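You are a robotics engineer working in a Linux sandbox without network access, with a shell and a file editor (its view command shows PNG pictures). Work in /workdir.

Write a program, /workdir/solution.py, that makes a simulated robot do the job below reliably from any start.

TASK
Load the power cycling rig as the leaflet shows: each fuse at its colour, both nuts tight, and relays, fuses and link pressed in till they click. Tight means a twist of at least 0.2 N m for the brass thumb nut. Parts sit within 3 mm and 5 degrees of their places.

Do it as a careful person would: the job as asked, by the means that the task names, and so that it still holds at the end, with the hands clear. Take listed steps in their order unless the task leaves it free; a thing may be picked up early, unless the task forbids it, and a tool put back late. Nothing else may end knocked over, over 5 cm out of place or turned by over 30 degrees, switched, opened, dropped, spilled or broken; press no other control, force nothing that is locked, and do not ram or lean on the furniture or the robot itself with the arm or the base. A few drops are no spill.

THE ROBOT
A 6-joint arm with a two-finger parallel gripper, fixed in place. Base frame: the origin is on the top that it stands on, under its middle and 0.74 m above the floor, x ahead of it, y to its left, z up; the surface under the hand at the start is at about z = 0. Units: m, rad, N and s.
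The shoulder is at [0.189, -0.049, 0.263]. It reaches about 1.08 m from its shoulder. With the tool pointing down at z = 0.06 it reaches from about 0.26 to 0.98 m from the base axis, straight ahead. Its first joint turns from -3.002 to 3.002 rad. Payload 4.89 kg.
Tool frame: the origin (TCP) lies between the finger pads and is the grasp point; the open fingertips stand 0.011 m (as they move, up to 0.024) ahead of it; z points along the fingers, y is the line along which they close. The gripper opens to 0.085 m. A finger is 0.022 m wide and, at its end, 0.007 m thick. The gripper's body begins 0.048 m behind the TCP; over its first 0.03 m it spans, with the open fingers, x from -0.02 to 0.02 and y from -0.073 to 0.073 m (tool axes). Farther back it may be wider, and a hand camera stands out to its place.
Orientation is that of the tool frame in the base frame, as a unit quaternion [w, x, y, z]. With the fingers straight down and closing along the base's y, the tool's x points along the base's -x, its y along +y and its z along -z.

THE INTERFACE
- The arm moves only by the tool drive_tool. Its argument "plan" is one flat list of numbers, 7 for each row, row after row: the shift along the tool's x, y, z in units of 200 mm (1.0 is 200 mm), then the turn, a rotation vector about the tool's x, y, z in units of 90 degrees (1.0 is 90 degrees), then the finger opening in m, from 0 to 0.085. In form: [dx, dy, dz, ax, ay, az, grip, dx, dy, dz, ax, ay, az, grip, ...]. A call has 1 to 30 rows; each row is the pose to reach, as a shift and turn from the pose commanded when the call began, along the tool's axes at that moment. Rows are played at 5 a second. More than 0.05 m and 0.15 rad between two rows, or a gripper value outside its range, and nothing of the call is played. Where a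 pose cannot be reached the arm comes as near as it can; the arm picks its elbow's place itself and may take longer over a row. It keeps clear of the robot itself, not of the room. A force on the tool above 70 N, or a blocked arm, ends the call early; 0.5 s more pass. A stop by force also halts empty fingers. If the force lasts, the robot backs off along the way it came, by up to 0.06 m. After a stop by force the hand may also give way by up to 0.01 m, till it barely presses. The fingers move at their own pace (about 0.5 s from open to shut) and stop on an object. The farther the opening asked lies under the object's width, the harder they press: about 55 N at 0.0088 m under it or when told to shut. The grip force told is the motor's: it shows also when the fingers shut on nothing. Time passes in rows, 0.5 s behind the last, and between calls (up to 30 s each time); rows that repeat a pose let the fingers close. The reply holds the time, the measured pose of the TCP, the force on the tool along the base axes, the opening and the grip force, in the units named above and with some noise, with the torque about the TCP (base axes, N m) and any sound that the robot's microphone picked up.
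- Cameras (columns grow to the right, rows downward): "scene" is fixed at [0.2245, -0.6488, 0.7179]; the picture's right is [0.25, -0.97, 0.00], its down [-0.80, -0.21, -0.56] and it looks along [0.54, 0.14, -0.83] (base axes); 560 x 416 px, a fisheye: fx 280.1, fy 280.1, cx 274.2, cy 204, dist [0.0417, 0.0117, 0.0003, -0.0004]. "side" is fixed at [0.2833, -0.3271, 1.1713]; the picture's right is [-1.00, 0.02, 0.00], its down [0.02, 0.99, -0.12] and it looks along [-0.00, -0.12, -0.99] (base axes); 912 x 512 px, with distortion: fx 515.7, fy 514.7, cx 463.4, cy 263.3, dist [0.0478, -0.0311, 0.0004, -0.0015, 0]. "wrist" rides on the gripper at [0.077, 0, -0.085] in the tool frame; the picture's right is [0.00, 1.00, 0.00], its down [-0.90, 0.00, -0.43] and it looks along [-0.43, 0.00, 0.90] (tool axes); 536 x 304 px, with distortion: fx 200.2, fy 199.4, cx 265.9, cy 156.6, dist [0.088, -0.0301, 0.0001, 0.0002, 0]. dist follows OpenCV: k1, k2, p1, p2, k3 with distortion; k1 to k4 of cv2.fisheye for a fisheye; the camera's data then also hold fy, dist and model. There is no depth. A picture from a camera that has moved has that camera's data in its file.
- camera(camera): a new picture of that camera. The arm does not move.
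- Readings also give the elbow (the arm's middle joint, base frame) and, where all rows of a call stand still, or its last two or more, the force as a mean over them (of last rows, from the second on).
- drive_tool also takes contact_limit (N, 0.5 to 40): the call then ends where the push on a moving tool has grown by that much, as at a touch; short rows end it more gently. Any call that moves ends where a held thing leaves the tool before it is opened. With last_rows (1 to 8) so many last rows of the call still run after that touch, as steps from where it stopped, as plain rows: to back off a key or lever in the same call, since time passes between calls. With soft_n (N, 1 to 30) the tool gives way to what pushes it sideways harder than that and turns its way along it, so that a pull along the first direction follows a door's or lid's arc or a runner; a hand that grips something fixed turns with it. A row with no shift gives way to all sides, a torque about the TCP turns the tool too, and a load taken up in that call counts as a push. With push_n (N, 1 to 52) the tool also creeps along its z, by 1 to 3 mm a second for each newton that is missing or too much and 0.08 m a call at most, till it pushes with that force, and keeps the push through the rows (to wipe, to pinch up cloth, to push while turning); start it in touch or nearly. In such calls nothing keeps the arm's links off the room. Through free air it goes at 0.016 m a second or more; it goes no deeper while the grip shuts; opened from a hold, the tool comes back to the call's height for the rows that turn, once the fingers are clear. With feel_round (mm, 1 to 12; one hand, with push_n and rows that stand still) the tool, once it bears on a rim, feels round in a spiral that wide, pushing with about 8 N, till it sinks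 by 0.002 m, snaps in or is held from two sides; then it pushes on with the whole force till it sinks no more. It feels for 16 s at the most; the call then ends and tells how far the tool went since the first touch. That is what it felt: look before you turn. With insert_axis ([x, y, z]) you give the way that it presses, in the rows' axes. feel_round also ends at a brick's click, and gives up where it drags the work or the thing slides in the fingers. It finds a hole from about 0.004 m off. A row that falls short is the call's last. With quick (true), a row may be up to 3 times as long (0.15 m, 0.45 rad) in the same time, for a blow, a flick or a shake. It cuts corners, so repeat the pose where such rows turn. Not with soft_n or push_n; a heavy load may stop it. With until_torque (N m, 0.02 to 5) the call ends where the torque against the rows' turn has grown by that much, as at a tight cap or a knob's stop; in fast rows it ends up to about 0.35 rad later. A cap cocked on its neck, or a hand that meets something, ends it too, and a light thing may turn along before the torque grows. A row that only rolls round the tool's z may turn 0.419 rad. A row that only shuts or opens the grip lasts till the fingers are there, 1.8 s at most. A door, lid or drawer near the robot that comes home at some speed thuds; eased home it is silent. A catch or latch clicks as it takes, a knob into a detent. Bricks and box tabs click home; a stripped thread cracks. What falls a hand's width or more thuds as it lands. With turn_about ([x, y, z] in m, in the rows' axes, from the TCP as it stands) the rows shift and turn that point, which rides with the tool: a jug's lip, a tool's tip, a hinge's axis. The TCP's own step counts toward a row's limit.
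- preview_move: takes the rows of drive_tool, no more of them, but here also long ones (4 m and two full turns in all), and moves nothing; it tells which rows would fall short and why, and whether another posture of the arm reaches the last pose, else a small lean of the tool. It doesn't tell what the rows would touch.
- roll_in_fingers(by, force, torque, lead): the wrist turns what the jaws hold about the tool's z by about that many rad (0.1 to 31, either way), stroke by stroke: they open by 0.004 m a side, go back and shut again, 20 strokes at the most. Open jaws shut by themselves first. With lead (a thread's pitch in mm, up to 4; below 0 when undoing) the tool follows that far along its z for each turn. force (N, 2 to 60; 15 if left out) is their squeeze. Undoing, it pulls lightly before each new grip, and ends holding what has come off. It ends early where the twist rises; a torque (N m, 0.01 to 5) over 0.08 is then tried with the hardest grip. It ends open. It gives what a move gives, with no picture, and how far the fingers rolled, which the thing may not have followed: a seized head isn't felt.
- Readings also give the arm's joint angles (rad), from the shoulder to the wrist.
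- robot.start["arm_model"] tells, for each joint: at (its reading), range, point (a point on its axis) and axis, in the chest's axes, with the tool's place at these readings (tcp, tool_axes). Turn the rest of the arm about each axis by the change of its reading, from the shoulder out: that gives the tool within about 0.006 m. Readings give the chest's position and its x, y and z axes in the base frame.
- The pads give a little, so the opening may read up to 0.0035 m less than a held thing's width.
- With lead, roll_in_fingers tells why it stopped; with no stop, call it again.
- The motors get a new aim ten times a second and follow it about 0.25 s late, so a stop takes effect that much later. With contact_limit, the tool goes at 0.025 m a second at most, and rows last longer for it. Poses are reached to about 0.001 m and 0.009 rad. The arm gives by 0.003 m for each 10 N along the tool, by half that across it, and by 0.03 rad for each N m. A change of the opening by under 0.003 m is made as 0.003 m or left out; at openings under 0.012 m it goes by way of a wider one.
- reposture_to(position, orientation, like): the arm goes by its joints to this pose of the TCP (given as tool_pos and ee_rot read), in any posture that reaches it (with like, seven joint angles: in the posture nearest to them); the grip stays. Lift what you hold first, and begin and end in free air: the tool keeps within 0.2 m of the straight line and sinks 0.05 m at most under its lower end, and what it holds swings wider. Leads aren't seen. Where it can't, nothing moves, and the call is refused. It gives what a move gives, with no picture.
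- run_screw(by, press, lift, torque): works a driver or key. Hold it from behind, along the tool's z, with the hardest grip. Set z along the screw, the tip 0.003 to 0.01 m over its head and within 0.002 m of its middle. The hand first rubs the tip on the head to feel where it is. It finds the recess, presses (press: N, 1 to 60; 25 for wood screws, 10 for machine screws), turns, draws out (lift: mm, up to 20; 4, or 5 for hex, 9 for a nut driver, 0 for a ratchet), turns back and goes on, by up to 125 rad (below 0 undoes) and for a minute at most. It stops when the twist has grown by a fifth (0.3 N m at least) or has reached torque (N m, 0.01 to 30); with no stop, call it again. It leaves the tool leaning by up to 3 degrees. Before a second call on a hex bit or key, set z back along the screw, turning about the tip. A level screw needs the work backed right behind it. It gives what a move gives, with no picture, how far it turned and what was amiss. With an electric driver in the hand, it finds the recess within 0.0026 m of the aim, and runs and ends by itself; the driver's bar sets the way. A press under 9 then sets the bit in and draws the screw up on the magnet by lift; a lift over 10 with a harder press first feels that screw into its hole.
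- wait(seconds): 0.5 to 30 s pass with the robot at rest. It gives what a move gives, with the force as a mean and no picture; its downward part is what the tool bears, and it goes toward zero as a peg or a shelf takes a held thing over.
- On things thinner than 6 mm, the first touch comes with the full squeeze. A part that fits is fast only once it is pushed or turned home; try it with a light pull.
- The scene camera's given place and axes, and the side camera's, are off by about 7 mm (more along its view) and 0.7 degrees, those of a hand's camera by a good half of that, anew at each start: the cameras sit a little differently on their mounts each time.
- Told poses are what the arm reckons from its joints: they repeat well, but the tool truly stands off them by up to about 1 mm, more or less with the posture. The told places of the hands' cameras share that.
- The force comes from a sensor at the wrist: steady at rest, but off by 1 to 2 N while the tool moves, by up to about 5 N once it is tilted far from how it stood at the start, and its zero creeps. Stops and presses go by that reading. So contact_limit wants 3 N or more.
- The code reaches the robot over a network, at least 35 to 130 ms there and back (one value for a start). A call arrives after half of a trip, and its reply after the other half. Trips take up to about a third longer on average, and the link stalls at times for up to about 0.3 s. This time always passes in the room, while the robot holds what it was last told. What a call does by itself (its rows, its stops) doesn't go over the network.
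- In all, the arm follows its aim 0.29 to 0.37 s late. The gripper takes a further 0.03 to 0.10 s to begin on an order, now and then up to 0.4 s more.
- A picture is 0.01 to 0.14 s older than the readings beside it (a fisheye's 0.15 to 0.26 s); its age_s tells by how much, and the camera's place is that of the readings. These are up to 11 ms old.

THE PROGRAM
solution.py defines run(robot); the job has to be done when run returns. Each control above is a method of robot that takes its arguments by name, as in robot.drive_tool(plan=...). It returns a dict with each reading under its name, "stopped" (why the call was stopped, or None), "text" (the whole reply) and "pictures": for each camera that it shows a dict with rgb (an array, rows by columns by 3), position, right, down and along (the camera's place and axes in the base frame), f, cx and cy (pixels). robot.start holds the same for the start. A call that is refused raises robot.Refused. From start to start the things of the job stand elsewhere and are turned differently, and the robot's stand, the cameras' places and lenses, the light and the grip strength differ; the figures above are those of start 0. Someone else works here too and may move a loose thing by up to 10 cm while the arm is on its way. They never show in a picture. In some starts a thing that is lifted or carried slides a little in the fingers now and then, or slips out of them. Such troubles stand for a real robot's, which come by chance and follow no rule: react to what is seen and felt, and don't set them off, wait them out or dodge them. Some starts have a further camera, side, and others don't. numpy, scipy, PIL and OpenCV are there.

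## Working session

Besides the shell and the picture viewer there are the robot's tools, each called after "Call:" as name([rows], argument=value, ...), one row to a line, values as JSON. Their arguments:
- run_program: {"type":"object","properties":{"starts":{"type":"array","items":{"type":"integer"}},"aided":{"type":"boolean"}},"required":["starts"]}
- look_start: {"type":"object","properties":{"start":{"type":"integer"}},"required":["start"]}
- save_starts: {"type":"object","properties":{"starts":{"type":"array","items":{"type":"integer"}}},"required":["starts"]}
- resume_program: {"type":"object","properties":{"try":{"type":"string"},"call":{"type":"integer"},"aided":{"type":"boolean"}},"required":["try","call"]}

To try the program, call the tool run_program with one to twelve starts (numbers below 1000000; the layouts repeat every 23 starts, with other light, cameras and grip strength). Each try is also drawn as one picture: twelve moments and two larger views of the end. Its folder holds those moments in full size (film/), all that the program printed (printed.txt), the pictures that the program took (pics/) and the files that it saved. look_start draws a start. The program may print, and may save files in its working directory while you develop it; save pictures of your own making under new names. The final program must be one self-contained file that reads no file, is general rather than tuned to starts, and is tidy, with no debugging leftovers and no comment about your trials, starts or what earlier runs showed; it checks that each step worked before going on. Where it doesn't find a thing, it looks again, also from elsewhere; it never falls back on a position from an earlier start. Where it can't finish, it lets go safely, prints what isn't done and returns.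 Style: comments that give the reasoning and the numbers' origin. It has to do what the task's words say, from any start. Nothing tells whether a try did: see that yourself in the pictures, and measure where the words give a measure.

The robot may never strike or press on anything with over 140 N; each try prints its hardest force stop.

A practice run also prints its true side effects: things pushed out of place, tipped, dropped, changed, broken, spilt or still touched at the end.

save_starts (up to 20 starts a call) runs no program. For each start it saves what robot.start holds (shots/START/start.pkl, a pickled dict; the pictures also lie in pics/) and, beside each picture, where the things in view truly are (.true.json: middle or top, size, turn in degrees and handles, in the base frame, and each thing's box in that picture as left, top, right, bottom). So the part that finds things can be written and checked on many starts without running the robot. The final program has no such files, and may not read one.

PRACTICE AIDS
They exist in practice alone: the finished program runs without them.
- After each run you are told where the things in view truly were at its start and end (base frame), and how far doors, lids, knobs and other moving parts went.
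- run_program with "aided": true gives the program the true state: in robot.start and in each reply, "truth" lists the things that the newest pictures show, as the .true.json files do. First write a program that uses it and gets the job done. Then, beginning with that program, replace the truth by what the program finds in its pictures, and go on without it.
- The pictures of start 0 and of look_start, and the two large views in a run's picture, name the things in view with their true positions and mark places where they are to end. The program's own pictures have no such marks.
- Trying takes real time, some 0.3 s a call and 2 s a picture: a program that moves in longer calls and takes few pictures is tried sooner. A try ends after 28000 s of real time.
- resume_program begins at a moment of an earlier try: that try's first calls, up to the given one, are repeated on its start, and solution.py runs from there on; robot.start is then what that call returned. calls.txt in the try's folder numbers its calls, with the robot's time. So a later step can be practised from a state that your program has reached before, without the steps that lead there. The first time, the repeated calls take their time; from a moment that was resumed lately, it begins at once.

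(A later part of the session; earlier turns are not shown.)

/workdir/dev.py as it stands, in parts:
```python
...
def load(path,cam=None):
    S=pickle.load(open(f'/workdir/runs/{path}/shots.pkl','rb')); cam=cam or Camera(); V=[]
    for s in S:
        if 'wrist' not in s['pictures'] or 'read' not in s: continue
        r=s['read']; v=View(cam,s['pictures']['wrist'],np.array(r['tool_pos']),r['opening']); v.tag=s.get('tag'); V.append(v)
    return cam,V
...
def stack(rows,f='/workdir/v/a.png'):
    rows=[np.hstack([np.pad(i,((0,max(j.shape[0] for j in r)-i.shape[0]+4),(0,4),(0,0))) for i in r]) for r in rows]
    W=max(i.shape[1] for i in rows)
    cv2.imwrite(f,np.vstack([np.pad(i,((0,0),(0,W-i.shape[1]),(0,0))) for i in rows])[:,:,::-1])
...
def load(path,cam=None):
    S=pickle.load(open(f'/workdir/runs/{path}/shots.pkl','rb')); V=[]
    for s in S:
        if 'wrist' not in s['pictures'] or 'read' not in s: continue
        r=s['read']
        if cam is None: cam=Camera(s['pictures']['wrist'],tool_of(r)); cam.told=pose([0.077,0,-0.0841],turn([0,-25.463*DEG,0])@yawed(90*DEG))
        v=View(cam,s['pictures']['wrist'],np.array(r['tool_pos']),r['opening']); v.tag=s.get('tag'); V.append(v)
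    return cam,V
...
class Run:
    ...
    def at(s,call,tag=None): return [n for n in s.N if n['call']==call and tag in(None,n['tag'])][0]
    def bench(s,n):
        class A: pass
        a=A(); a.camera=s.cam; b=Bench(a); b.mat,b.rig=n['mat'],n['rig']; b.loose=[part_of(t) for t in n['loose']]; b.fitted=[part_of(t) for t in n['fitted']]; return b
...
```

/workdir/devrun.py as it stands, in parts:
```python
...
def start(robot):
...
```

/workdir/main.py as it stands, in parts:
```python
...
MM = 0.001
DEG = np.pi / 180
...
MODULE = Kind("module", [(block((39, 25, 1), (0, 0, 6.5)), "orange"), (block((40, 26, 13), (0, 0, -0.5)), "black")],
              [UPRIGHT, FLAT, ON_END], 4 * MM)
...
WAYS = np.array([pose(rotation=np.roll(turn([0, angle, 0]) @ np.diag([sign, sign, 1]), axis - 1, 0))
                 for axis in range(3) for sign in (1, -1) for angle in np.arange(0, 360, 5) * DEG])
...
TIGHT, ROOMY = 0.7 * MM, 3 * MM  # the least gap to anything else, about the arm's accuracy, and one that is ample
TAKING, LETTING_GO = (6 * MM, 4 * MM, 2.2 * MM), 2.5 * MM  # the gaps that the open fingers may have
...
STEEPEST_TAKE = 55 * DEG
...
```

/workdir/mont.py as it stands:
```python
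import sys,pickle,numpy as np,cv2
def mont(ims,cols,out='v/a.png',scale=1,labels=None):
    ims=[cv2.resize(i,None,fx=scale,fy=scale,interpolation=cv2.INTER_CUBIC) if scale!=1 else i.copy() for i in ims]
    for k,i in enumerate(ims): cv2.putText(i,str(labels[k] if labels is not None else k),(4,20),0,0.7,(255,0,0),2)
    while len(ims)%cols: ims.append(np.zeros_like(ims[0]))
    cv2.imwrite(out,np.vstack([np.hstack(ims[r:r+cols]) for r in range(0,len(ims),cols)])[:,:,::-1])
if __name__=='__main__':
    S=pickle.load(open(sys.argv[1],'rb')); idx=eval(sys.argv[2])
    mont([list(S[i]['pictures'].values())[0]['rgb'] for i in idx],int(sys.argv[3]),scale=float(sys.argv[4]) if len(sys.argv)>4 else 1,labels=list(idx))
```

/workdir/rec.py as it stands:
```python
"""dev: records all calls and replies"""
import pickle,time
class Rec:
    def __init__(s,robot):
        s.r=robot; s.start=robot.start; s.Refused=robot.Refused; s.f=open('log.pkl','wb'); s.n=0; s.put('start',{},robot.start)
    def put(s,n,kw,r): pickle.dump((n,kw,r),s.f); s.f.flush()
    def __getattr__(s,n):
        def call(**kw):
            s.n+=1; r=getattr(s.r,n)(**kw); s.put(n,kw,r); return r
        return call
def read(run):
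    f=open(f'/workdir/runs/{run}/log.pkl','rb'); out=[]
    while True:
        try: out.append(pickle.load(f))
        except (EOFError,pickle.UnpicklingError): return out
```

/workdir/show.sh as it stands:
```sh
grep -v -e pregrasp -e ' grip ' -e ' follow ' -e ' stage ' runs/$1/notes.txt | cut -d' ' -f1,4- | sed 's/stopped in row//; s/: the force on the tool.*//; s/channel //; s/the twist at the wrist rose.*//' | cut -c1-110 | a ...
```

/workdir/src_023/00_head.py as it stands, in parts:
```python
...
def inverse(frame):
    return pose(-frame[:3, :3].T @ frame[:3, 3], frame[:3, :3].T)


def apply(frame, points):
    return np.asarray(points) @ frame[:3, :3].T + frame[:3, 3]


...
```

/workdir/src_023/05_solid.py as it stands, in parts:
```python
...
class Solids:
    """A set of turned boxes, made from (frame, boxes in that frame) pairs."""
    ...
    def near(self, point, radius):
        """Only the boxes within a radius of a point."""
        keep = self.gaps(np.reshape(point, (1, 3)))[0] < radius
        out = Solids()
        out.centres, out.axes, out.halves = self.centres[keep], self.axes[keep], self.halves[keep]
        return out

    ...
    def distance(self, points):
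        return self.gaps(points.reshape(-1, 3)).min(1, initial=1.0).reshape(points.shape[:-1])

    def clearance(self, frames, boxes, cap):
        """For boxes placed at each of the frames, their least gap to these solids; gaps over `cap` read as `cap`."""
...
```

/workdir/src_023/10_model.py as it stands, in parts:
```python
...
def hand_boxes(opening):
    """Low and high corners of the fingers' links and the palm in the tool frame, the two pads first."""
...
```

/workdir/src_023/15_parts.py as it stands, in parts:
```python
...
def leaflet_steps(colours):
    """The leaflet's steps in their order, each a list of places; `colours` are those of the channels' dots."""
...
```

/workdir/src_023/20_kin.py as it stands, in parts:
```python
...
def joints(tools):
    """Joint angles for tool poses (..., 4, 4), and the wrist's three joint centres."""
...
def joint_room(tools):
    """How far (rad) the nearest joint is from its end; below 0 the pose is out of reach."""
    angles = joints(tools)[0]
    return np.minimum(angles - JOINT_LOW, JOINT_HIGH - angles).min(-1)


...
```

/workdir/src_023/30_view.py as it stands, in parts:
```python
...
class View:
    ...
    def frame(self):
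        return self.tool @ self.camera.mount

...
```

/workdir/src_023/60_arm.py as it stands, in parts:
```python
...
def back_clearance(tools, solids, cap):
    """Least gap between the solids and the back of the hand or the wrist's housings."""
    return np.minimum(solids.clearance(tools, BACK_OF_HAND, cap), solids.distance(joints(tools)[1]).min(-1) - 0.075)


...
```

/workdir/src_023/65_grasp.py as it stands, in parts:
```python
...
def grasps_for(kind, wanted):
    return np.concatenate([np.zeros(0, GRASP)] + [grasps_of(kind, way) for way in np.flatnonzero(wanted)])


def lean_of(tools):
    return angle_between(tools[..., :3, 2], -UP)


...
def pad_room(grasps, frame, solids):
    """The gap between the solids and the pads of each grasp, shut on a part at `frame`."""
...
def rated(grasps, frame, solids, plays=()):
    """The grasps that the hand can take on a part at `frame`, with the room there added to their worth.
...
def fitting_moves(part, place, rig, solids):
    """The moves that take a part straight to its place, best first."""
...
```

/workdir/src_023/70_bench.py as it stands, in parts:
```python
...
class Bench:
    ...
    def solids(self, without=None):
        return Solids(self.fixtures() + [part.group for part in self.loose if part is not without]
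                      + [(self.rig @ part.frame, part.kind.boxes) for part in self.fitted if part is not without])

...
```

```bash
cd /workdir && bash show.sh 023_start59 0 390 | cut -c1-260; cat src/65_grasp.py
```

```text
50 survey 20 0
60 close module 1.19 [80.0 -287.1 15.3] 0.731 | 68 move 1's module 19.8 14.9 15 | 71 hover 0.544 [0.1 0.2 0.1] [-0.1 0.0 0.0] | 77 pressed -0.0348 
89 close module 1.12 [35.1 -180.1 15.2] 0.625 | 97 move 2's module 19.3 15.6 15 | 100 hover 0.714 [0.1 0.1 0.1] [0.0 -0.0 -0.1] | 106 pressed 0.163 
117 close module 1.19 [11.8 -256.9 15.2] 1
122 TROUBLE the module isn't where it was 
178 survey 18 2
187 inspect 1's module 1.16 [0.0 -0.7 0.4] 3.06
187 inspect 2's module 1.02 [0.1 -0.1 0.3] 4.09
196 close module 1.16 [65.7 -253.9 15.0] 0.743 | 205 move 3's module 17 15.3 15 | 208 hover 0.69 [-0.0 0.2 -0.0] [-0.1 -0.0 0.1] | 214 pressed -0.162 
225 close module 1 [176.3 -376.8 15.2] 1.11 | 233 move None 20.5 4.63 5
247 close module 1.04 [100.5 -299.4 15.5] 0.255 | 255 move None 21 0.255 0
269 close module 1.19 [99.7 -300.6 15.1] 1.09 | 277 move None 20.7 1.09 0
291 close module 1.14 [99.9 -299.9 14.6] 0.388 | 299 move None 20.6 0.388 0
313 close module 1.15 [100.0 -300.2 15.4] 0.294 | 321 move None 20.9 0.294 0
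335 close module 1.13 [99.7 -300.1 15.8] 1.03 | 343 move None 21 1.03 0
357 close module 1.15 [99.9 -299.8 15.3] 0.394 | 365 move None 20.7 4.64 5
379 close module 1.08 [100.0 -300.1 15.4] 0.888 | 387 move None 20.8 4.28 5
# ---------------------------------------------------------------- choosing a grasp

# A way to hold a part: the tool's pose in the part's frame, the width held, how good that is (about 0 to 15),
# which of the WAYS it is, and the gap between each open finger and the part.
GRASP = np.dtype([("tool", float, (4, 4)), ("width", float), ("worth", float), ("way", int), ("play", float)])
# The hand's turns in a part's frame: closing along each axis, either way round, and coming from every 5 degrees.
WAYS = np.array([pose(rotation=np.roll(turn([0, angle, 0]) @ np.diag([sign, sign, 1]), axis - 1, 0))
                 for axis in range(3) for sign in (1, -1) for angle in np.arange(0, 360, 5) * DEG])
HOVER = 0.045  # the hand comes in from this far
TIGHT, ROOMY = 0.7 * MM, 3 * MM  # the least gap to anything else, about the arm's accuracy, and one that is ample
TAKING, LETTING_GO = (6 * MM, 4 * MM, 2.2 * MM), 2.5 * MM  # the gaps that the open fingers may have


def pad_cover(points, across, along):
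    """Middle, spread and area of the points (x, z) that a pad covers, with its end's middle at each place of a grid."""
    # The pad's outer millimetre doesn't count, since the hand may be that far off.
    beside = np.abs(points[:, 0] - across[:, None]) < PAD_HALF_WIDTH - MM
    behind = np.abs(points[:, 1] - along[:, None] + PAD_LENGTH / 2) < PAD_LENGTH / 2 - MM
    count, *sums = (((beside * weights) @ behind.T).ravel() for weights in (1.0, *points.T, np.sum(points ** 2, 1)))
    x, z, squares = np.array(sums) / np.maximum(count, 1)
    return np.column_stack([x, z]), np.sqrt(np.maximum(squares - x * x - z * z, 0)), count


@functools.lru_cache(500)
def grasps_of(kind, way):
    """The places where the pads hold a kind of part firmly, with the hand turned one of the WAYS."""
    rotation, axis = WAYS[way][:3, :3], np.abs(WAYS[way][:3, 1]).argmax()
    if kind.size[axis] > FULL_OPENING:
        return np.zeros(0, GRASP)
    plane = rotation[:, [0, 2]]
    body = kind.middle @ plane
    reach = min(kind.size.max() // 0.004 * 2, 40)
    across, along = body[0] + np.arange(-reach, reach + 1, 2) * MM, body[1] + np.arange(-12, 25) * MM
    places = np.array(list(itertools.product(across, along)))
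    middles, spreads, counts = zip(*[pad_cover(kind.contacts(axis, side) @ plane, across, along) for side in (0, 1)])
    # A wide patch bears most twist. It should lie in the pad's middle and the part's, and face its fellow.
    worth = (np.minimum(*spreads) / MM + 0.25 * np.sqrt(np.maximum(*counts)) - 2 * (axis == 2)
             - 0.10 * np.linalg.norm(middles[0] - places + [0, 8 * MM], axis=1) / MM
             - 0.12 * np.linalg.norm(middles[0] - body, axis=1) / MM
             - 0.50 * np.linalg.norm(middles[0] - middles[1], axis=1) / MM)
    firm = (worth > -1) & (np.minimum(*counts) > 3)
    grasps = np.zeros(firm.sum(), GRASP)
    grasps["tool"], grasps["width"], grasps["worth"], grasps["way"] = WAYS[way], kind.size[axis], worth[firm], way
    grasps["tool"][:, :3, 3] = (places[firm] - [0, fingertip(kind.size[axis])]) @ plane.T
    return grasps


def grasps_for(kind, wanted):
    return np.concatenate([np.zeros(0, GRASP)] + [grasps_of(kind, way) for way in np.flatnonzero(wanted)])


def lean_of(tools):
    return angle_between(tools[..., :3, 2], -UP)


def backed_off(tools, distance=HOVER):
    """The hand drawn back from a part: upwards, as far as that slides the pads along its faces."""
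    out, closing = tools.copy(), tools[..., :3, 1]
    out[..., :3, 3] += distance * unit(UP - closing * closing[..., 2:])
    return out


def pad_room(grasps, frame, solids):
    """The gap between the solids and the pads of each grasp, shut on a part at `frame`."""
    room = np.zeros(len(grasps))
    for width in np.unique(grasps["width"]):
        these = grasps["width"] == width
        room[these] = solids.clearance(frame @ grasps["tool"][these], hand_boxes(width)[:2], ROOMY)
    return room


def rated(grasps, frame, solids, plays=()):
    """The grasps that the hand can take on a part at `frame`, with the room there added to their worth.

    With `plays` the best of those is chosen for each; without, the fingers are only to let go."""
    near, around = solids.near(frame[:3, 3], 0.15), solids.near(frame[:3, 3], 0.4)
    shut, tools = pad_room(grasps, frame, near), frame @ grasps["tool"]
    reach = np.minimum(joint_room(tools), joint_room(backed_off(tools)))
    kept = [grasps[:0]]
    for width in np.unique(grasps["width"]):
        these = (grasps["width"] == width) & (shut > TIGHT) & (reach > 0.03)
        some = grasps[these]
        # Play between the open fingers and the part is of use only as far as there is room outside them too.
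        rooms = np.array([np.minimum(near.clearance(tools[these], hand_boxes(width + 2 * play), ROOMY), 0.6 * play)
                          for play in plays or [LETTING_GO]])
        room = np.min([rooms.max(0), shut[these], back_clearance(tools[these], around, 3 * ROOMY) / 3], 0)
        if plays:
            some["play"] = np.take(plays, rooms.argmax(0))
        # Near a joint's end, or leaning far, the arm is less sure to go where it is told.
        some["worth"] += (3 * np.sqrt(np.maximum(room, 0) / MM) + 8 * np.minimum(reach[these], 0.3)
                          - (lean_of(tools[these]) / (40 * DEG)) ** 2)
        kept.append(some[room > TIGHT])
    return np.concatenate(kept)


def best_per_way(grasps, count=1):
    """The best few grasps for each turn of the hand."""
    grasps = grasps[np.lexsort([-grasps["worth"], grasps["way"]])]
    return grasps[np.arange(len(grasps)) - np.searchsorted(grasps["way"], grasps["way"]) < count]


# A part is taken at `start` and let go at `goal`; `place` is None if that is only a spot on the mat.
Move = collections.namedtuple("Move", "start grasp goal place")
STEEPEST_TAKE = 55 * DEG
FIRM = 2  # a grasp worth less than this carries a part, but wouldn't bear the push that fits it


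def fitting_moves(part, place, rig, solids):
    """The moves that take a part straight to its place, best first."""
    kind, moves = part.kind, []
    for start, goal in itertools.product(part.frame @ kind.spins, rig @ place.frame @ kind.twins):
        there = goal @ WAYS
        # The fingers close level and the camera isn't underneath, so that it sees the part over its place.
        grasps = grasps_for(kind, (lean_of(start @ WAYS) < STEEPEST_TAKE) & (lean_of(there) < place.steepest)
                            & (np.abs(there[:, 2, 1]) < 0.1) & (there[:, 2, 0] > -0.12))
        in_tool = np.einsum("nji,ncj->nci", grasps["tool"][:, :3, :3], kind.corners - grasps["tool"][:, None, :3, 3])
        in_sight = np.max((in_tool - CAMERA[:3, 3]) @ [1, 0, -np.tan(SIGHT_AHEAD)], 1, initial=-1) < 0
        grasps = rated(rated(grasps[in_sight & (grasps["worth"] > FIRM)], goal, solids), start, solids, TAKING)
        moves += [Move(start, grasp, goal, place) for grasp in best_per_way(grasps)]
    return sorted(moves, key=lambda move: -move.grasp["worth"])


def taking_ways(part, solids, random):
    """Start poses with the better grasps there: square to the part's faces first, then ever more askew.

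    A hand that comes askew opens wider and takes the part by its corners; that does for moving it aside."""
    for skew in np.linspace(0, 30, 16) * DEG:
        start = nudged(part.frame, np.r_[0, 0, 0, skew * unit(random.normal(size=3))])
        plays = [play + 0.45 * np.sin(skew) * np.median(part.kind.size) for play in TAKING]
        grasps = rated(grasps_for(part.kind, lean_of(start @ WAYS) < STEEPEST_TAKE), start, solids, plays)
        if len(grasps):
            yield start, grasps


def putting_moves(kind, rests, start, grasps, spot, solids):
    """For each way that a part is to rest at a spot on the mat, the best move that puts it there; best first."""
    moves, ground = [], Solids([(pose(spot), GROUND[:1])])
    for lying in [rest @ twin[:3, :3] for rest in rests for twin in kind.twins]:
        level = resting(kind, spot, lying)
        some = grasps[lean_of(level @ grasps["tool"]) < 60 * DEG]
        some = best_per_way(some[pad_room(some, level, ground) > 1.5 * MM], 2)
        for yaw in np.arange(0, 360, 30) * DEG:
            goal = resting(kind, spot, yawed(yaw) @ lying)
            fit = rated(some, goal, solids)
            if len(fit) and solids.clearance(shifted(goal, UP * 0.006)[None], kind.boxes, 0.006)[0] > 0.005:
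                fit["worth"] -= (goal[2, 3] - spot[2]) / (4 * MM)  # what stands tall may topple as the fingers open
                moves.append(Move(start, fit[fit["worth"].argmax()], goal, None))
    return sorted(moves, key=lambda move: -move.grasp["worth"])
```

```bash
cd /workdir && cat dev.py | head -90; cat src/15_parts.py | sed -n 60,137p
```

```text
import sys,pickle,time
sys.path.insert(0,'/workdir')
from main import *
from rect import truth
np.set_printoptions(precision=4,suppress=True,linewidth=200)
def layout_of(robot):
    return int(np.argmin([np.linalg.norm(np.array(pickle.load(open(f'/workdir/shots/{s}/start.pkl','rb'))['tool_pos'])-robot.start['tool_pos']) for s in range(23)]))
def rig_of(s):
    b=[t for t in truth(s) if t['name']=='clamp bar'][0]['centre']; return pose([b[0]-0.12,b[1],0])
def tool_of(r):
    w,x,y,z=r['ee_rot']; return pose(r['tool_pos'],Rotation.from_quat([x,y,z,w]).as_matrix())
class Dev:
    def __init__(s,robot): s.r=robot; s.last=robot.start; s.g=0.085; s.shots=[]
    @property
    def T(s): return tool_of(s.last)
    def play(s,rows,g=None,**kw):
        s.g=s.g if g is None else g
        for k in range(0,len(rows),30):
            base=s.T if k==0 else rows[k-1]; plan=[]
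            for T in rows[k:k+30]:
                D=inverse(base)@T; plan+=[*(D[:3,3]/0.2),*(rotvec_of(D[:3,:3])/(np.pi/2)),s.g]
            s.last=s.r.drive_tool(plan=[float(x) for x in plan],**kw)
            if s.last['stopped'] or 'out of reach' in s.last['text']:
                print('STOP',s.last['stopped'],[l for l in s.last['text'].split('\n') if 'reach' in l]); break
        return s.last
    def go(s,T,g=None,hold=0,step=0.045,tstep=0.14,**kw):
        rows=list(straight_rows(s.T,T,step,tstep))
        if len(rows)>21: 
            s.play(rows[:20],g,**kw); rows=list(straight_rows(s.T,T,step,tstep))
        return s.play(rows+[T]*hold,g,**kw)
    def shot(s,tag=None,cam='wrist'):
        r=s.r.camera(camera=cam); r['read']={k:v for k,v in s.last.items() if k!='pictures'}; r['tag']=tag; s.shots.append(r); return r
    def save(s): pickle.dump(s.shots,open('shots.pkl','wb'))
    def say(s,t=''):
        r=s.last; print(t,r['time'],r['tool_pos'],'F',r['ft_force'],'M',r['wrist_torque'],'w',r['opening'],r['grip_force'],r['stopped'],{k:v for k,v in r.items() if k not in ('stopped','text','time','tool_pos','ee_rot','ft_force','mean force','wrist_torque','opening','grip_force','joint angles','elbow',"joints allow a turn about the tool's z of",'chest position','chest axes','pictures','truth')})
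straight_rows=rows_between
CAM=pose([0.077,0,-0.0841],turn([0,-25.463*DEG,0])@yawed(90*DEG))
def within_reach(T):
    for k in range(60):
        if joint_room(T)>0.08: return T
        d=unit(T[:3,3]*[1,1,0]); T=shifted(T,d*0.01*(1 if np.hypot(*T[:2,3])<0.5 else -1))
    print('unreachable'); return T
from mont import mont
def load(path,cam=None):
    S=pickle.load(open(f'/workdir/runs/{path}/shots.pkl','rb')); cam=cam or Camera(); V=[]
    for s in S:
        if 'wrist' not in s['pictures'] or 'read' not in s: continue
        r=s['read']; v=View(cam,s['pictures']['wrist'],np.array(r['tool_pos']),r['opening']); v.tag=s.get('tag'); V.append(v)
    return cam,V
def dots(im,uv,k=1,col=(255,0,0),r=1):
    for u in np.reshape(uv,(-1,2)):
        if abs(u).max()<3000: cv2.circle(im,tuple(np.round(((u+0.5)*k-0.5)*16).astype(int).tolist()),int(r*16),col,-1 if r<2 else 1,cv2.LINE_AA,4)
def big(v,k): return cv2.resize(v.rgb.astype(np.uint8),None,fx=k,fy=k,interpolation=cv2.INTER_CUBIC)
def loadcal(path,L):
    cam,V=load(path); cam.mount_error,rig=pickle.load(open(f'/workdir/cal{L}.pkl','rb')); return cam,V,rig
def ortho(v,F,z,x0,x1,y0,y1,res=0.2,step=10,gamma=0.7):
    uv=v.project(plane_grid(F,np.arange(x0,x1,res)*MM,np.arange(y0,y1,res)*MM,z*MM)).astype(np.float32)
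    im=np.clip(cv2.remap(v.rgb,uv,None,cv2.INTER_CUBIC),0,255); im=(255*(im/255.)**gamma).astype(np.uint8)
    for x in np.arange(np.ceil(x0/step)*step,x1,step):
        r=int(round((x-x0)/res)); im[r,::5]=(255,0,0); cv2.putText(im,'%d'%x,(0,r-2),0,0.4,(255,0,255),1)
    for y in np.arange(np.ceil(y0/step)*step,y1,step):
        r=int(round((y-y0)/res)); im[::5,r]=(255,0,0); cv2.putText(im,'%d'%y,(r+1,10),0,0.4,(255,0,255),1)
    return im
def stack(rows,f='/workdir/v/a.png'):
    rows=[np.hstack([np.pad(i,((0,max(j.shape[0] for j in r)-i.shape[0]+4),(0,4),(0,0))) for i in r]) for r in rows]
    W=max(i.shape[1] for i in rows)
    cv2.imwrite(f,np.vstack([np.pad(i,((0,0),(0,W-i.shape[1]),(0,0))) for i in rows])[:,:,::-1])
import rec
def views_of(run,cam=None):
    """all wrist views of a logged run, with the index of the call"""
    L=rec.read(run); last=L[0][2]; cam=cam or Camera(last['pictures']['wrist'],tool_of(last)); V=[]
    for i,(n,kw,r) in enumerate(L):
        if n in('drive_tool','wait','roll_in_fingers','reposture_to'): last=r
        if n=='camera' and 'wrist' in r['pictures']:
            v=View(cam,r['pictures']['wrist'],np.array(last['tool_pos']),last['opening']); v.call=i; V.append(v)
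    return cam,V
def load(path,cam=None):
    S=pickle.load(open(f'/workdir/runs/{path}/shots.pkl','rb')); V=[]
    for s in S:
        if 'wrist' not in s['pictures'] or 'read' not in s: continue
        r=s['read']
        if cam is None: cam=Camera(s['pictures']['wrist'],tool_of(r)); cam.told=pose([0.077,0,-0.0841],turn([0,-25.463*DEG,0])@yawed(90*DEG))
        v=View(cam,s['pictures']['wrist'],np.array(r['tool_pos']),r['opening']); v.tag=s.get('tag'); V.append(v)
    return cam,V
import os,glob
SETS={s:f'015_start{s}' for s in (23,24,26,27,28,29,30,31,32,34,35,37)}; SETS.update({25:'014_start25',33:'014_start33'})
def dataset(s):
    """camera, [overview, 4 cal, 11 survey], rig"""
    cam,V=load(f'008_start{s}') if s<23 else views_of(SETS[s]); f=f'/workdir/cal{s}.pkl'
    if not os.path.exists(f):
        end = (side - 0.5) * self.size[axis]
        return np.array([point for box in self.boxes if abs(box[side][axis] - end) < 0.1 * MM for point in
                         itertools.product(*[[0] if k == axis else spread_over(*box[:, k], MM) for k in range(3)])])


class Disc(Kind):
    """A round part with a hole and a boss under it; its boxes enclose the two."""

    spins = np.array([pose(rotation=yawed(yaw * DEG)) for yaw in (0, 30, 60)])

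    def outline(self, boxes):
        (low, high), (boss, _) = [box + [[ROUNDING], [-ROUNDING]] for box in boxes]
        rims = [(high[2], high[0], 1), (low[2], high[0], -1), (boss[2], -boss[0], -1)]
        spoke = [np.array([low, high]) * [0.96, 0.26, 1]]  # six of them fill the disc
        return ([edge for height, radius, up in rims for edge in ring_edges(UP * height, radius, up)],
                Solids([(pose(rotation=yawed(yaw * DEG)), spoke) for yaw in range(0, 180, 30)]))

    def faces(self, pieces, pitch):
        rows = [(*face, 0) for (low, high), _ in pieces for face in disc_faces(high[0], low[2], high[2], pitch)]
        return np.array(rows), self.core

    def contacts(self, axis, side):
        points = super().contacts(axis, side)
        return points if axis == 2 else points[np.abs(points[:, 1 - axis]) < 3 * MM]


def fuse_kind(colour):
    return Kind(colour + " fuse", [(block((29, 9, 21), (0, 0, 5.5)), colour)]
                + [(block((8, 1.4, 11), (x, 0, -10.5)), "white") for x in (-8, 8)], [FLAT])


MODULE = Kind("module", [(block((39, 25, 1), (0, 0, 6.5)), "orange"), (block((40, 26, 13), (0, 0, -0.5)), "black")],
              [UPRIGHT, FLAT, ON_END], 4 * MM)
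SINK = Kind("heat sink", [(block((40, 26, 21), (0, 0, 0.5)), "blue"), (block((40, 26, 1), (0, 0, -10.5)), "pink")],
            [UPRIGHT, FLAT, ON_END], 4 * MM, [block((40.8, 26.6, 5), (0, 0, -8.5))]
            + [block((2.8, 26.6, 17.3), (x, 0, 2.65)) for x in np.linspace(-19, 19, 9)])
BAR = Kind("clamp bar", [(block((274, 18, 10)), "white")], [UPRIGHT], 6 * MM, holes=(-STUD_Y, STUD_Y))
NUT = Disc("nut", [(block((26, 26, 11), (0, 0, 1.5)), "yellow"), (block((11, 11, 3), (0, 0, -5.5)), "yellow")],
           [UPRIGHT, FLAT], holes=(0,))
RELAY = Kind("relay", [(block((23, 16, 25), (0, 0, 3.5)), "white"), (block((14, 8, 7), (0, 0, -12.5)), "black")],
             [FLAT, ON_END])
LINK = Kind("link", [(block((34, 16, 22), (0, 0, 3.5)), "purple"), (block((26, 8.5, 7), (0, 0, -11)), "black")],
            [FLAT, ON_END])
FUSES = {colour: fuse_kind(colour) for colour in ("orange", "yellow", "red", "green")}
KIT = [MODULE] * 4 + [SINK] * 4 + [BAR] + [NUT] * 2 + [RELAY] * 4 + list(FUSES.values()) + [LINK]


class Part:
    def __init__(self, kind, frame, merit=1.0):
        self.kind, self.frame, self.merit = kind, frame, merit

    @property
    def group(self):
        return self.frame, self.kind.boxes

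    def overlaps(self, groups):
        return Solids(groups).clearance(self.frame[None], self.kind.boxes, 0)[0] < -4 * MM


# Where a part goes in the rig's frame, how far it sinks from the rim to its seat, the push (N) that seats it,
# and how far the hand may lean there. Plugs mostly lie flat, so the hand leans both to take and to fit them.
Place = collections.namedtuple("Place", "name kind frame depth push steepest")
CLICKING = 56  # N; push fits take up to 45, and friction adds to that


def leaflet_steps(colours):
    """The leaflet's steps in their order, each a list of places; `colours` are those of the channels' dots."""
    def place(name, kind, position, depth, push, steepest, yaw=90):
        return Place(name, kind, pose(np.array(position) * MM, yawed(yaw * DEG)), depth * MM, push, steepest * DEG)

    channels = [(f"channel {k + 1}'s ", y, FUSES[colours[k]]) for k, y in enumerate(CHANNELS)]
    return [[place(name + "module", MODULE, (POCKET_X, y, 42.6), 19, 12, 16) for name, y, _ in channels],
            [place(name + "heat sink", SINK, (POCKET_X, y, 60.6), 5, 12, 16) for name, y, _ in channels],
            [place("the clamp bar", BAR, (POCKET_X, 0, 76.6), 21, 15, 26)],
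            [place(f"nut {k + 1}", NUT, (POCKET_X, y, 94.5), 5, 10, 1) for k, y in enumerate((-STUD_Y, STUD_Y))],
            [place(name + "relay", RELAY, (RELAY_X, y, 49.6), 6, CLICKING, 66) for name, y, _ in channels],
            [place(name + fuse.name, fuse, (FUSE_X, y, 49.6), 10, CLICKING, 66) for name, y, fuse in channels],
            [place("the link", LINK, (30, 126, 48.1), 6, CLICKING, 66, yaw=0)]]
```

```bash
cd /workdir && sed -n 90,140p dev.py; cat > t54.py <<'E'
from dev import *
R=Run('023_start59'); n=R.at(247); b=R.bench(n) if callable(R.bench) else None
print(n['tag'],n['filled']); 
for p in b.loose: print(p.kind.name, apply(inverse(b.rig),p.frame[:3,3])/MM, round(p.merit,2))
E
python3 t54.py
```

```text
    if not os.path.exists(f):
        rig=calibrate(cam,V[1:5],find_board(V[0])); rig=refine_mount(cam,V[1:],rig); pickle.dump((cam.mount_error,rig),open(f,'wb'))
    cam.mount_error,rig=pickle.load(open(f,'rb')); return cam,V,rig
ALL=[0,5,13,15]+sorted(SETS)

def white(v,rig):
    P=plane_grid(rig,np.arange(-110,190,6)*MM,np.arange(-370,370,6)*MM,MAT_TOP).reshape(-1,3)
    uv=v.project(P); c=sample(v.rgb,uv)[sample(v.free,uv)>0]; l=c.sum(1)
    c=c[(l>np.percentile(l,50))&(l<np.percentile(l,85))]
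    return np.median(c,0)

K={k.name:k for k in KIT}
def notes(run):
    f=open(f'/workdir/runs/{run}/notes.pkl','rb'); out=[]
    while True:
        try: out.append(pickle.load(f))
        except (EOFError,pickle.UnpicklingError): return out
def part_of(t): return Part(K[t[0]],t[1],t[2])
class Run:
    def __init__(s,run):
        s.name=run=os.path.basename(glob.glob(f'/workdir/runs/{run}')[0]); s.L=rec.read(run); s.N=notes(run); st=s.L[0][2]; s.cam=Camera(st['pictures']['wrist'],tool_of(st))
        if s.N: s.cam.mount_error=s.N[-1]['mount']; s.cam.white=s.N[-1]['white']
    def reading(s,i):
        while s.L[i][0] in('camera','preview_move'): i-=1
        return s.L[i][2]
    def view(s,i,b=None):
        r=s.reading(i); v=View(s.cam,s.L[i][2]['pictures']['wrist'],np.array(r['tool_pos']),r['opening']); v.call=i
        return b.painted(v) if b else v
    def pics(s,a=0,b=10**9): return [i for i,l in enumerate(s.L) if l[0]=='camera' and a<=i<=b]
    def tagged(s,tag): return [n for n in s.N if n['tag']==tag]
    def at(s,call,tag=None): return [n for n in s.N if n['call']==call and tag in(None,n['tag'])][0]
    def bench(s,n):
        class A: pass
        a=A(); a.camera=s.cam; b=Bench(a); b.mat,b.rig=n['mat'],n['rig']; b.loose=[part_of(t) for t in n['loose']]; b.fitted=[part_of(t) for t in n['fitted']]; return b
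def crop(v,part=None,k=4,r=40,at=None,col=(255,0,0),frame=None):
    im=big(v,k); f=frame if frame is not None else (part.frame if part else None)
    if part is not None:
        E=part.kind.edges; eye=apply(inverse(f),v.frame[:3,3]); d=eye-E[:,:3]
        E=E[np.maximum((d*E[:,6:9]).sum(1),(d*E[:,9:12]).sum(1))>0]; E=E[~part.kind.core.hide(E[:,:3],eye)]; dots(im,v.project(apply(f,E[:,:3])),k,r=0.7,col=col)
    c=v.project(f[:3,3] if at is None else at).round().astype(int); c=np.clip(c,r,[535-r,303-r])
    return im[(c[1]-r)*k:(c[1]+r)*k,(c[0]-r)*k:(c[0]+r)*k]
close ["channel 1's module", "channel 2's module", "channel 3's module"]
heat sink [  19.8252 -372.7572   19.0044] 1.2
orange fuse [190.9722 322.4909  11.7171] 1.2
nut [ 163.6249 -120.7862   15.0795] 1.16
heat sink [ 163.9941 -237.9059   18.0903] 1.15
yellow fuse [184.551  200.1079  11.6791] 1.14
relay [ 87.5413 261.0442  15.3061] 1.13
nut [180.8851 129.2883  14.6228] 1.12
relay [ 55.9442 306.1475  15.4031] 1.11
link [208.1478  57.06    11.1354] 1.09
clamp bar [118.9902   0.1418  20.4505] 1.06
relay [121.2569 330.2357  15.4572] 1.06
relay [ 62.9885 180.7067  15.6702] 1.0
red fuse [196.077  373.9614  11.8328] 0.99
green fuse [215.8183 214.5697   3.4747] 0.86
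heat sink [  19.0507 -315.1767   19.1923] 1.2
heat sink [ 108.0344 -377.8529   19.4769] 1.17
module [ 100.5048 -299.3548   15.4916] 1.04
```

```bash
cd /workdir && cat > t54.py <<'E'
from dev import *
R=Run('023_start59'); n=R.at(247); b=R.bench(n)
p=[p for p in b.loose if p.kind is MODULE][0]
pl=leaflet_steps(['orange','yellow','red','green'])[0][3]
t0=time.time(); m=fitting_moves(p,pl,b.rig,b.solids(p)); print(len(m),time.time()-t0,[round(x.grasp['worth'],1) for x in m[:8]])
print(p.frame)
for i in range(247,256): print(i,R.L[i][0],R.L[i][2]['text'][:400].replace('\n',' | ') if R.L[i][0]=='preview_move' else '')
for x in m[:8]:
    t=x.start@x.grasp['tool']; s=x.goal@x.grasp['tool']; print(joints(t)[0],joints(s)[0], lean_of(t)/DEG, x.grasp['width'])
E
python3 t54.py; cat src/20_kin.py
```

```text
0 0.8764469623565674 []
[[ 1.      0.0004  0.0021  0.4948]
 [-0.0004  1.     -0.0039 -0.6893]
 [-0.0021  0.0039  1.      0.0158]
 [ 0.      0.      0.      1.    ]]
247 camera 
248 preview_move every row is in reach
249 drive_tool 
250 preview_move every row is in reach
251 camera 
252 drive_tool 
253 drive_tool 
254 drive_tool 
255 drive_tool 
# ---------------------------------------------------------------- the arm's reach

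# Read off robot.start["arm_model"]: a UR5e, elbow up, as it stands at the start.
SHOULDER = np.array([0.06, 0.0, 0.263])
UPPER_ARM, FOREARM, WRIST_SIDE, WRIST_LINK, WRIST_TO_TCP = 0.425, 0.392, 0.134, 0.100, 0.2421
# The model's ranges. The elbow and the second wrist joint also stay off their singular postures,
# and the elbow off 2.77, from where preview_move has the arm meet itself.
JOINT_LOW = np.array([-2.96, -1.65, 0.20, -1.15, 0.25, -3.05])
JOINT_HIGH = np.array([2.96, 1.95, 2.76, 4.76, 2.89, 3.05])


def joints(tools):
    """Joint angles for tool poses (..., 4, 4), and the wrist's three joint centres."""
    x, y, z, tcp = (tools[..., :3, k] for k in range(4))
    wrist = tcp - WRIST_TO_TCP * z
    w = wrist - SHOULDER
    radius = np.maximum(np.hypot(w[..., 0], w[..., 1]), WRIST_SIDE)
    pan = np.arctan2(w[..., 1], w[..., 0]) - np.arcsin(WRIST_SIDE / radius)
    out = np.stack([np.cos(pan), np.sin(pan), 0 * pan], -1)
    side = np.cross(UP, out)
    link = unit(np.cross(z, side))
    reach, height = np.sum((w - WRIST_LINK * link) * out, -1), (w - WRIST_LINK * link)[..., 2]
    elbow = np.arccos(np.clip((reach ** 2 + height ** 2 - UPPER_ARM ** 2 - FOREARM ** 2)
                              / (2 * UPPER_ARM * FOREARM), -1, 1))
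    lift = np.arctan2(reach, height) - np.arctan2(FOREARM * np.sin(elbow), UPPER_ARM + FOREARM * np.cos(elbow))
    bend = lift + elbow + np.arctan2(link[..., 2], np.sum(link * out, -1))
    roll = np.arctan2(np.sum(y * link, -1), -np.sum(x * link, -1))
    angles = np.stack([pan, lift, elbow, bend, angle_between(z, side), roll], -1)
    return angles, np.stack([wrist, wrist - WRIST_LINK * link, wrist - WRIST_LINK * link - WRIST_SIDE * side], -2)


def joint_room(tools):
    """How far (rad) the nearest joint is from its end; below 0 the pose is out of reach."""
    angles = joints(tools)[0]
    return np.minimum(angles - JOINT_LOW, JOINT_HIGH - angles).min(-1)


def about_base(angle):
    """A turn about the first joint's axis."""
    return pose(SHOULDER, yawed(angle)) @ pose(-SHOULDER)


def rows_between(start, goal, step=0.045, turn_step=0.14, arc=False):
    """Poses after `start` up to `goal`, on a straight line or an arc about the base.

    The hand rolls the way round that the last joint allows."""
    first, last = (joints(tool)[0][0] * arc for tool in (start, goal))
    start, goal = about_base(-first) @ start, about_base(-last) @ goal
    tilt = swing(start[:3, 2], goal[:3, 2])
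    shortest = rotvec_of((turn(tilt) @ start[:3, :3]).T @ goal[:3, :3])[2]
    shift = goal[:3, 3] - start[:3, 3]
    length = np.linalg.norm(shift) + abs(last - first) * max(np.hypot(*start[:2, 3]), np.hypot(*goal[:2, 3]))
    for roll in (shortest, shortest - np.copysign(2 * np.pi, shortest)):
        angle = np.hypot(np.linalg.norm(tilt), roll) + abs(last - first)
        count = int(np.ceil(max(length / step, angle / turn_step, 1)))
        rows = np.array([about_base(first + (last - first) * s)
                         @ pose(start[:3, 3] + shift * s, turn(tilt * s) @ start[:3, :3] @ yawed(roll * s))
                         for s in np.arange(count + 1) / count])
        if np.abs(np.diff(joints(rows)[0][:, 5])).max() < np.pi:
            break
    return rows[1:]
```

```bash
cd /workdir && cat > t54.py <<'E'
from dev import *
R=Run('023_start59'); n=R.at(247); b=R.bench(n)
p=[p for p in b.loose if p.kind is MODULE][0]
pl=leaflet_steps(['orange','yellow','red','green'])[0][3]
print(b.rig[:3,3],[(q.kind.name,q.frame[:3,3]/MM) for q in b.fitted], pl.frame[:3,3])
S=b.solids(p); kind=p.kind
for start, goal in itertools.product(p.frame @ kind.spins, b.rig @ pl.frame @ kind.twins):
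    there = goal @ WAYS
    g = grasps_for(kind, (lean_of(start @ WAYS) < STEEPEST_TAKE) & (lean_of(there) < pl.steepest) & (np.abs(there[:, 2, 1]) < 0.1) & (there[:, 2, 0] > -0.12))
    print(len(g), len(rated(g,goal,S)), len(rated(g,start,S,TAKING)))
    tools=goal@g['tool']; near=S.near(goal[:3,3],0.15)
    for w in np.unique(g['width']):
        t=g['width']==w
        print(' w',w,'pad',pad_room(g[t],goal,near).max()/MM,'open',near.clearance(tools[t],hand_boxes(w+2*LETTING_GO),ROOMY).max()/MM,'back',back_clearance(tools[t],S,0.05).max()/MM,'joint',joint_room(tools[t]).max())
for k,gr in enumerate(S.groups):
    print(k,len(gr[1]), round(Solids([gr]).distance(apply(b.rig,pl.frame[:3,3]))/MM,1), end=' | ')
E
python3 t54.py; cat src/10_model.py
```

```text
[ 0.3942 -0.39    0.0003] [('module', array([-46. , -84. ,  42.6])), ('module', array([-46. , -28. ,  42.6])), ('module', array([-46. ,  28. ,  42.6]))] [-0.046   0.084   0.0426]
12506 2 4267
 w 0.026000000000000002 pad 2.499991453292412 open 2.4999914532923913 back 3.4548118710517883 joint 0.5819919521697505
 w 0.04 pad -4.0000074370654035 open -1.5000050354587642 back 50.0 joint 0.5591747745507716
12506 2 4267
 w 0.026000000000000002 pad 2.499991453292412 open 2.4999914532923913 back 3.4548118710517883 joint 0.5819919521697501
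 w 0.04 pad -4.0000074370654035 open -1.5000050354587688 back 50.0 joint 0.5591747745507716
0 2 34.5 | 1 11 153.2 | 2 1 96.0 | 3 1 229.1 | 4 40 7.0 | 5 2 438.2 | 6 3 321.3 | 7 2 279.7 | 8 2 360.8 | 9 3 244.1 | 10 2 207.5 | 11 2 215.4 | 12 2 232.9 | 13 2 234.4 | 14 1 157.0 | 15 2 280.4 | 16 2 134.8 | 17 3 360.3 | 18 3 275.2 | 19 2 387.5 | 20 2 473.9 | 21 2 148.0 | 22 2 92.0 | 23 2 36.0 | # ---------------------------------------------------------------- the hand

PAD_HALF_WIDTH, PAD_LENGTH, FULL_OPENING = 0.011, 0.0375, 0.085


def fingertip(opening):
    """How far the fingertips stand ahead of the TCP: 11 mm open, 24 mm shut, on the links' arc."""
    return np.sqrt(0.0575 ** 2 - (opening / 2 - 0.0057) ** 2) - 0.033


def hand_boxes(opening):
    """Low and high corners of the fingers' links and the palm in the tool frame, the two pads first."""
    inner, tip = opening / 2 / MM, fingertip(opening) / MM
    side = [((-11, inner, tip - 37.5), (11, inner + 7, tip)),
            ((-8, inner + 7, tip - 44), (8, inner + 13, tip - 6)),
            ((-14, inner, tip - 56), (14, inner + 15, tip - 38)),
            ((-14, inner + 15, tip - 58), (14, inner + 34, tip - 44)),
            ((-20, min(inner, 20), -70), (20, inner + 20, tip - 48)),
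            ((-14, inner + 20, -90), (14, inner / 3 + 62, tip - 56))]
    boxes = [np.sort(np.array(box) * [1, sign, 1], 0) for box in side for sign in (1, -1)]
    return np.array(boxes + [((-20, -32, -70), (20, 32, -48))]) * MM


# Behind the palm: the gripper's body, the box on its back, the camera with its arm, and the wrist.
BACK_OF_HAND = np.array([((-38, -38, -150), (38, 38, -70)), ((-60, -19, -125), (-35, 19, -85)),
                         ((63, -16, -120), (103, 16, -80)), ((35, -16, -150), (90, 16, -115)),
                         ((-45, -45, -300), (45, 45, -150))]) * MM


# ---------------------------------------------------------------- the rig and its mat

# All measured in the hand camera's pictures. The rig frame lies on the table under the board's middle,
# x towards the fuses, y along the channels. The mat's frame is the rig's as first seen.
BOARD_TOP, MAT_TOP = 0.0316, 0.008
CHANNELS = np.array([-84, -28, 28, 84])  # mm
POCKET_X, RELAY_X, FUSE_X, STUD_Y = -46, 6, 50, 126  # mm
HOLDER_YS = (178, 234, 290, 346)  # mm
VIA_PITCH = 6 * MM
VIAS = np.array([(x, y + side, 31.6) for y in CHANNELS for side in (-22, 22) for x in range(-18, 37, 6)]) * MM
COLOUR_DOTS = np.array([(68, y - 12, 31.6) for y in CHANNELS]) * MM

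BOARD = [block((154, 274, 23.6), (0, 0, 19.8))]
POCKETS = ([block((27, 41, 4), (POCKET_X, y, 33.6)) for y in CHANNELS]
           + [block((34, 3.5, 23), (POCKET_X, y + end, 43.2)) for y in CHANNELS for end in (-22.25, 22.25)]
           + [block((3.5, 10.5, 23), (POCKET_X + side, y + end, 43.2))
              for y in CHANNELS for end in (-18.75, 18.75) for side in (-15.25, 15.25)])
STUDS = [block((6, 6, 61), (POCKET_X, y, 62.1)) for y in (-STUD_Y, STUD_Y)]
SOCKETS = ([block((19, 25, 8), (RELAY_X, y, 35.6)) for y in CHANNELS]
           + [block((11, 34, 12), (FUSE_X, y, 37.6)) for y in CHANNELS] + [block((35, 17, 8), (30, 126, 35.6))])
HOLDERS = ([block((19, 25, 9), (100, y, 12.5)) for y in HOLDER_YS]
           + [block((9.5, 34, 13), (155.6, y, 14.5)) for y in HOLDER_YS]
           + [block((35, 17, 10), (173.3, 0, 13))] + [block((30, 9, 8), (120, y, 12)) for y in (-84, 84)])
GROUND = [block((3000, 3000, 100), (0, 0, -50)), block((316, 760, 58), (36, 0, -21))]  # table and mat
# The leaflet leans back behind the mat; this slab is steeper, wider and nearer than it stands.
LEAFLET_FOOT = pose([-0.132, 0, 0], turn([0, -25 * DEG, 0]))
LEAFLET = [block((100, 600, 300), (-50, 0, 150))]
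ROBOT_STAND = [block((300, 400, 94), (-5, 0, 47))]  # in the base frame, with the margin that the robot keeps itself
# As high as a loose part can stand. The hand travels above it, so a part that was moved unseen isn't struck.
BLANKET = [block((3000, 3000, 88))]
```

```bash
cd /workdir && cat >> t54.py <<'E'
print()
g=g[g['width']<0.03]; tools=goal@g['tool']
ok=(pad_room(g,goal,near)>TIGHT)&(near.clearance(tools,hand_boxes(0.026+2*LETTING_GO),ROOMY)>TIGHT)
g,tools=g[ok],tools[ok]
for way in np.unique(g['way']):
    t=tools[g['way']==way]
    print(way,len(t),t[0][:3,2].round(2),t[0][:3,0].round(2),'back',[ (k,round(Solids([S.groups[k]]).clearance(t,BACK_OF_HAND,0.05).max()/MM,1)) for k in (2,3,4)],'wrist',[(k,(Solids([S.groups[k]]).distance(joints(t)[1])-0.075).max(0).round(3)) for k in (2,3)])
print(apply(inverse(b.rig),joints(t[:1])[1][0]))
E
python3 t54.py | tail -16; ls runs/023_start59/film | head -3; ls shots/13/pics
```

```text
 w 0.026000000000000002 pad 2.499991453292412 open 2.4999914532923913 back 3.4548118710517883 joint 0.5819919521697501
 w 0.04 pad -4.0000074370654035 open -1.5000050354587688 back 50.0 joint 0.5591747745507716
0 2 34.5 | 1 11 153.2 | 2 1 96.0 | 3 1 229.1 | 4 40 7.0 | 5 2 438.2 | 6 3 321.3 | 7 2 279.7 | 8 2 360.8 | 9 3 244.1 | 10 2 207.5 | 11 2 215.4 | 12 2 232.9 | 13 2 234.4 | 14 1 157.0 | 15 2 280.4 | 16 2 134.8 | 17 3 360.3 | 18 3 275.2 | 19 2 387.5 | 20 2 473.9 | 21 2 148.0 | 22 2 92.0 | 23 2 36.0 | 
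179 14 [ 0.   -0.09 -1.  ] [-0.    1.   -0.09] back [(2, np.float64(50.0)), (3, np.float64(50.0)), (4, np.float64(45.0))] wrist [(2, array([ 0.135,  0.092, -0.016], dtype=float32)), (3, array([0.235, 0.189, 0.146], dtype=float32))]
180 10 [ 0. -0. -1.] [-0.  1. -0.] back [(2, np.float64(50.0)), (3, np.float64(50.0)), (4, np.float64(47.5))] wrist [(2, array([ 0.135,  0.097, -0.011], dtype=float32)), (3, array([0.242, 0.197, 0.158], dtype=float32))]
181 14 [-0.    0.09 -1.  ] [-0.    1.    0.09] back [(2, np.float64(50.0)), (3, np.float64(50.0)), (4, np.float64(50.0))] wrist [(2, array([ 0.135,  0.103, -0.005], dtype=float32)), (3, array([0.25 , 0.207, 0.173], dtype=float32))]
182 5 [-0.    0.17 -0.98] [-0.    0.98  0.17] back [(2, np.float64(50.0)), (3, np.float64(50.0)), (4, np.float64(50.0))] wrist [(2, array([ 0.134,  0.107, -0.001], dtype=float32)), (3, array([0.258, 0.216, 0.185], dtype=float32))]
183 7 [-0.    0.26 -0.97] [-0.    0.97  0.26] back [(2, np.float64(50.0)), (3, np.float64(50.0)), (4, np.float64(50.0))] wrist [(2, array([0.132, 0.111, 0.003], dtype=float32)), (3, array([0.266, 0.227, 0.199], dtype=float32))]
249 7 [ 0.   -0.26 -0.97] [ 0.   -0.97  0.26] back [(2, np.float64(50.0)), (3, np.float64(50.0)), (4, np.float64(39.6))] wrist [(2, array([ 0.132,  0.079, -0.027], dtype=float32)), (3, array([0.221, 0.17 , 0.119], dtype=float32))]
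250 5 [ 0.   -0.17 -0.98] [ 0.   -0.98  0.17] back [(2, np.float64(50.0)), (3, np.float64(50.0)), (4, np.float64(41.5))] wrist [(2, array([ 0.134,  0.086, -0.022], dtype=float32)), (3, array([0.228, 0.18 , 0.132], dtype=float32))]
251 14 [ 0.   -0.09 -1.  ] [ 0.   -1.    0.09] back [(2, np.float64(50.0)), (3, np.float64(50.0)), (4, np.float64(45.0))] wrist [(2, array([ 0.135,  0.092, -0.016], dtype=float32)), (3, array([0.235, 0.189, 0.146], dtype=float32))]
252 10 [ 0. -0. -1.] [ 0. -1.  0.] back [(2, np.float64(50.0)), (3, np.float64(50.0)), (4, np.float64(47.5))] wrist [(2, array([ 0.135,  0.097, -0.011], dtype=float32)), (3, array([0.242, 0.197, 0.158], dtype=float32))]
253 14 [-0.    0.09 -1.  ] [ 0.   -1.   -0.09] back [(2, np.float64(50.0)), (3, np.float64(50.0)), (4, np.float64(50.0))] wrist [(2, array([ 0.135,  0.103, -0.005], dtype=float32)), (3, array([0.25 , 0.207, 0.173], dtype=float32))]
[[-0.046   0.0624  0.3124]
 [-0.0856  0.1538  0.3204]
 [-0.2086  0.1006  0.3204]]
00_0s.png
01_34s.png
02_95s.png
000_scene.json
000_scene.png
000_scene.true.json
000_side.json
000_side.png
000_side.true.json
000_wrist.json
000_wrist.png
000_wrist.true.json
```

View /workdir/runs/023_start59/film/02_95s.png

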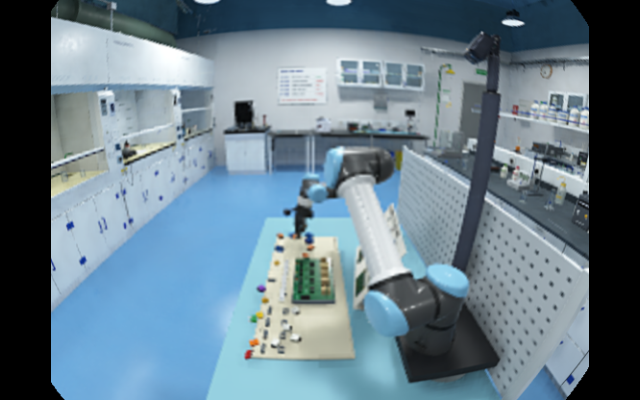

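```bash
cd /workdir && for s in 0 3 5 13 15 18; do python3 - <<E
import json
d=json.load(open('shots/$s/pics/000_scene.true.json'))
d=d if isinstance(d,list) else d.get('things',d)
print($s,set(t.get('name') for t in d))
E
done; grep -l -i leaflet shots/*/pics/*.true.json | head -3
```

```text
0 {'test module', 'yellow fuse', 'red fuse', 'orange fuse', 'plug-in relay', 'heat sink', 'clamp bar'}
3 {'yellow fuse', 'heat sink', 'plug-in relay', 'test module', 'red fuse', 'clamp bar', 'orange fuse'}
5 {'yellow fuse', 'red fuse', 'clamp bar', 'heat sink', 'plug-in relay', 'test module', 'orange fuse'}
13 {'heat sink', 'clamp bar', 'yellow fuse', 'orange fuse', 'plug-in relay', 'red fuse', 'test module'}
15 {'plug-in relay', 'yellow fuse', 'heat sink', 'test module', 'red fuse', 'orange fuse', 'clamp bar'}
18 {'plug-in relay', 'clamp bar', 'orange fuse', 'heat sink', 'red fuse', 'test module', 'yellow fuse'}
```

```bash
cd /workdir && cat > t55.py <<'E'
from dev import *
import json
from PIL import Image
rows=[]
for s in (13,0):
    r=[]
    for cam in ('side','scene'):
        f=f'shots/{s}/pics/000_{cam}'
        if not os.path.exists(f+'.png'): continue
        im=np.array(Image.open(f+'.png').convert('RGB')); j=json.load(open(f+'.json')); print(s,cam,{k:j[k] for k in j if k in('position','right','down','along')})
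        r.append(im)
    rows.append(r)
stack(rows)
E
python3 t55.py
```

```text
13 side {'position': [0.6736, -0.5155, 1.1355], 'right': [0.5706, 0.8213, 0.0], 'down': [0.8169, -0.5676, -0.1025], 'along': [-0.0842, 0.0585, -0.9947]}
13 scene {'position': [0.405, 0.4957, 0.5608], 'right': [-0.6448, -0.7643, 0.0], 'down': [-0.4462, 0.3764, -0.8119], 'along': [0.6206, -0.5236, -0.5837]}
0 side {'position': [0.2833, -0.3271, 1.1713], 'right': [-0.9999, 0.0163, 0.0], 'down': [0.0162, 0.9924, -0.1222], 'along': [-0.002, -0.1221, -0.9925]}
0 scene {'position': [0.2245, -0.6488, 0.7179], 'right': [0.2486, -0.9686, 0.0], 'down': [-0.8008, -0.2056, -0.5625], 'along': [0.5449, 0.1399, -0.8268]}
```

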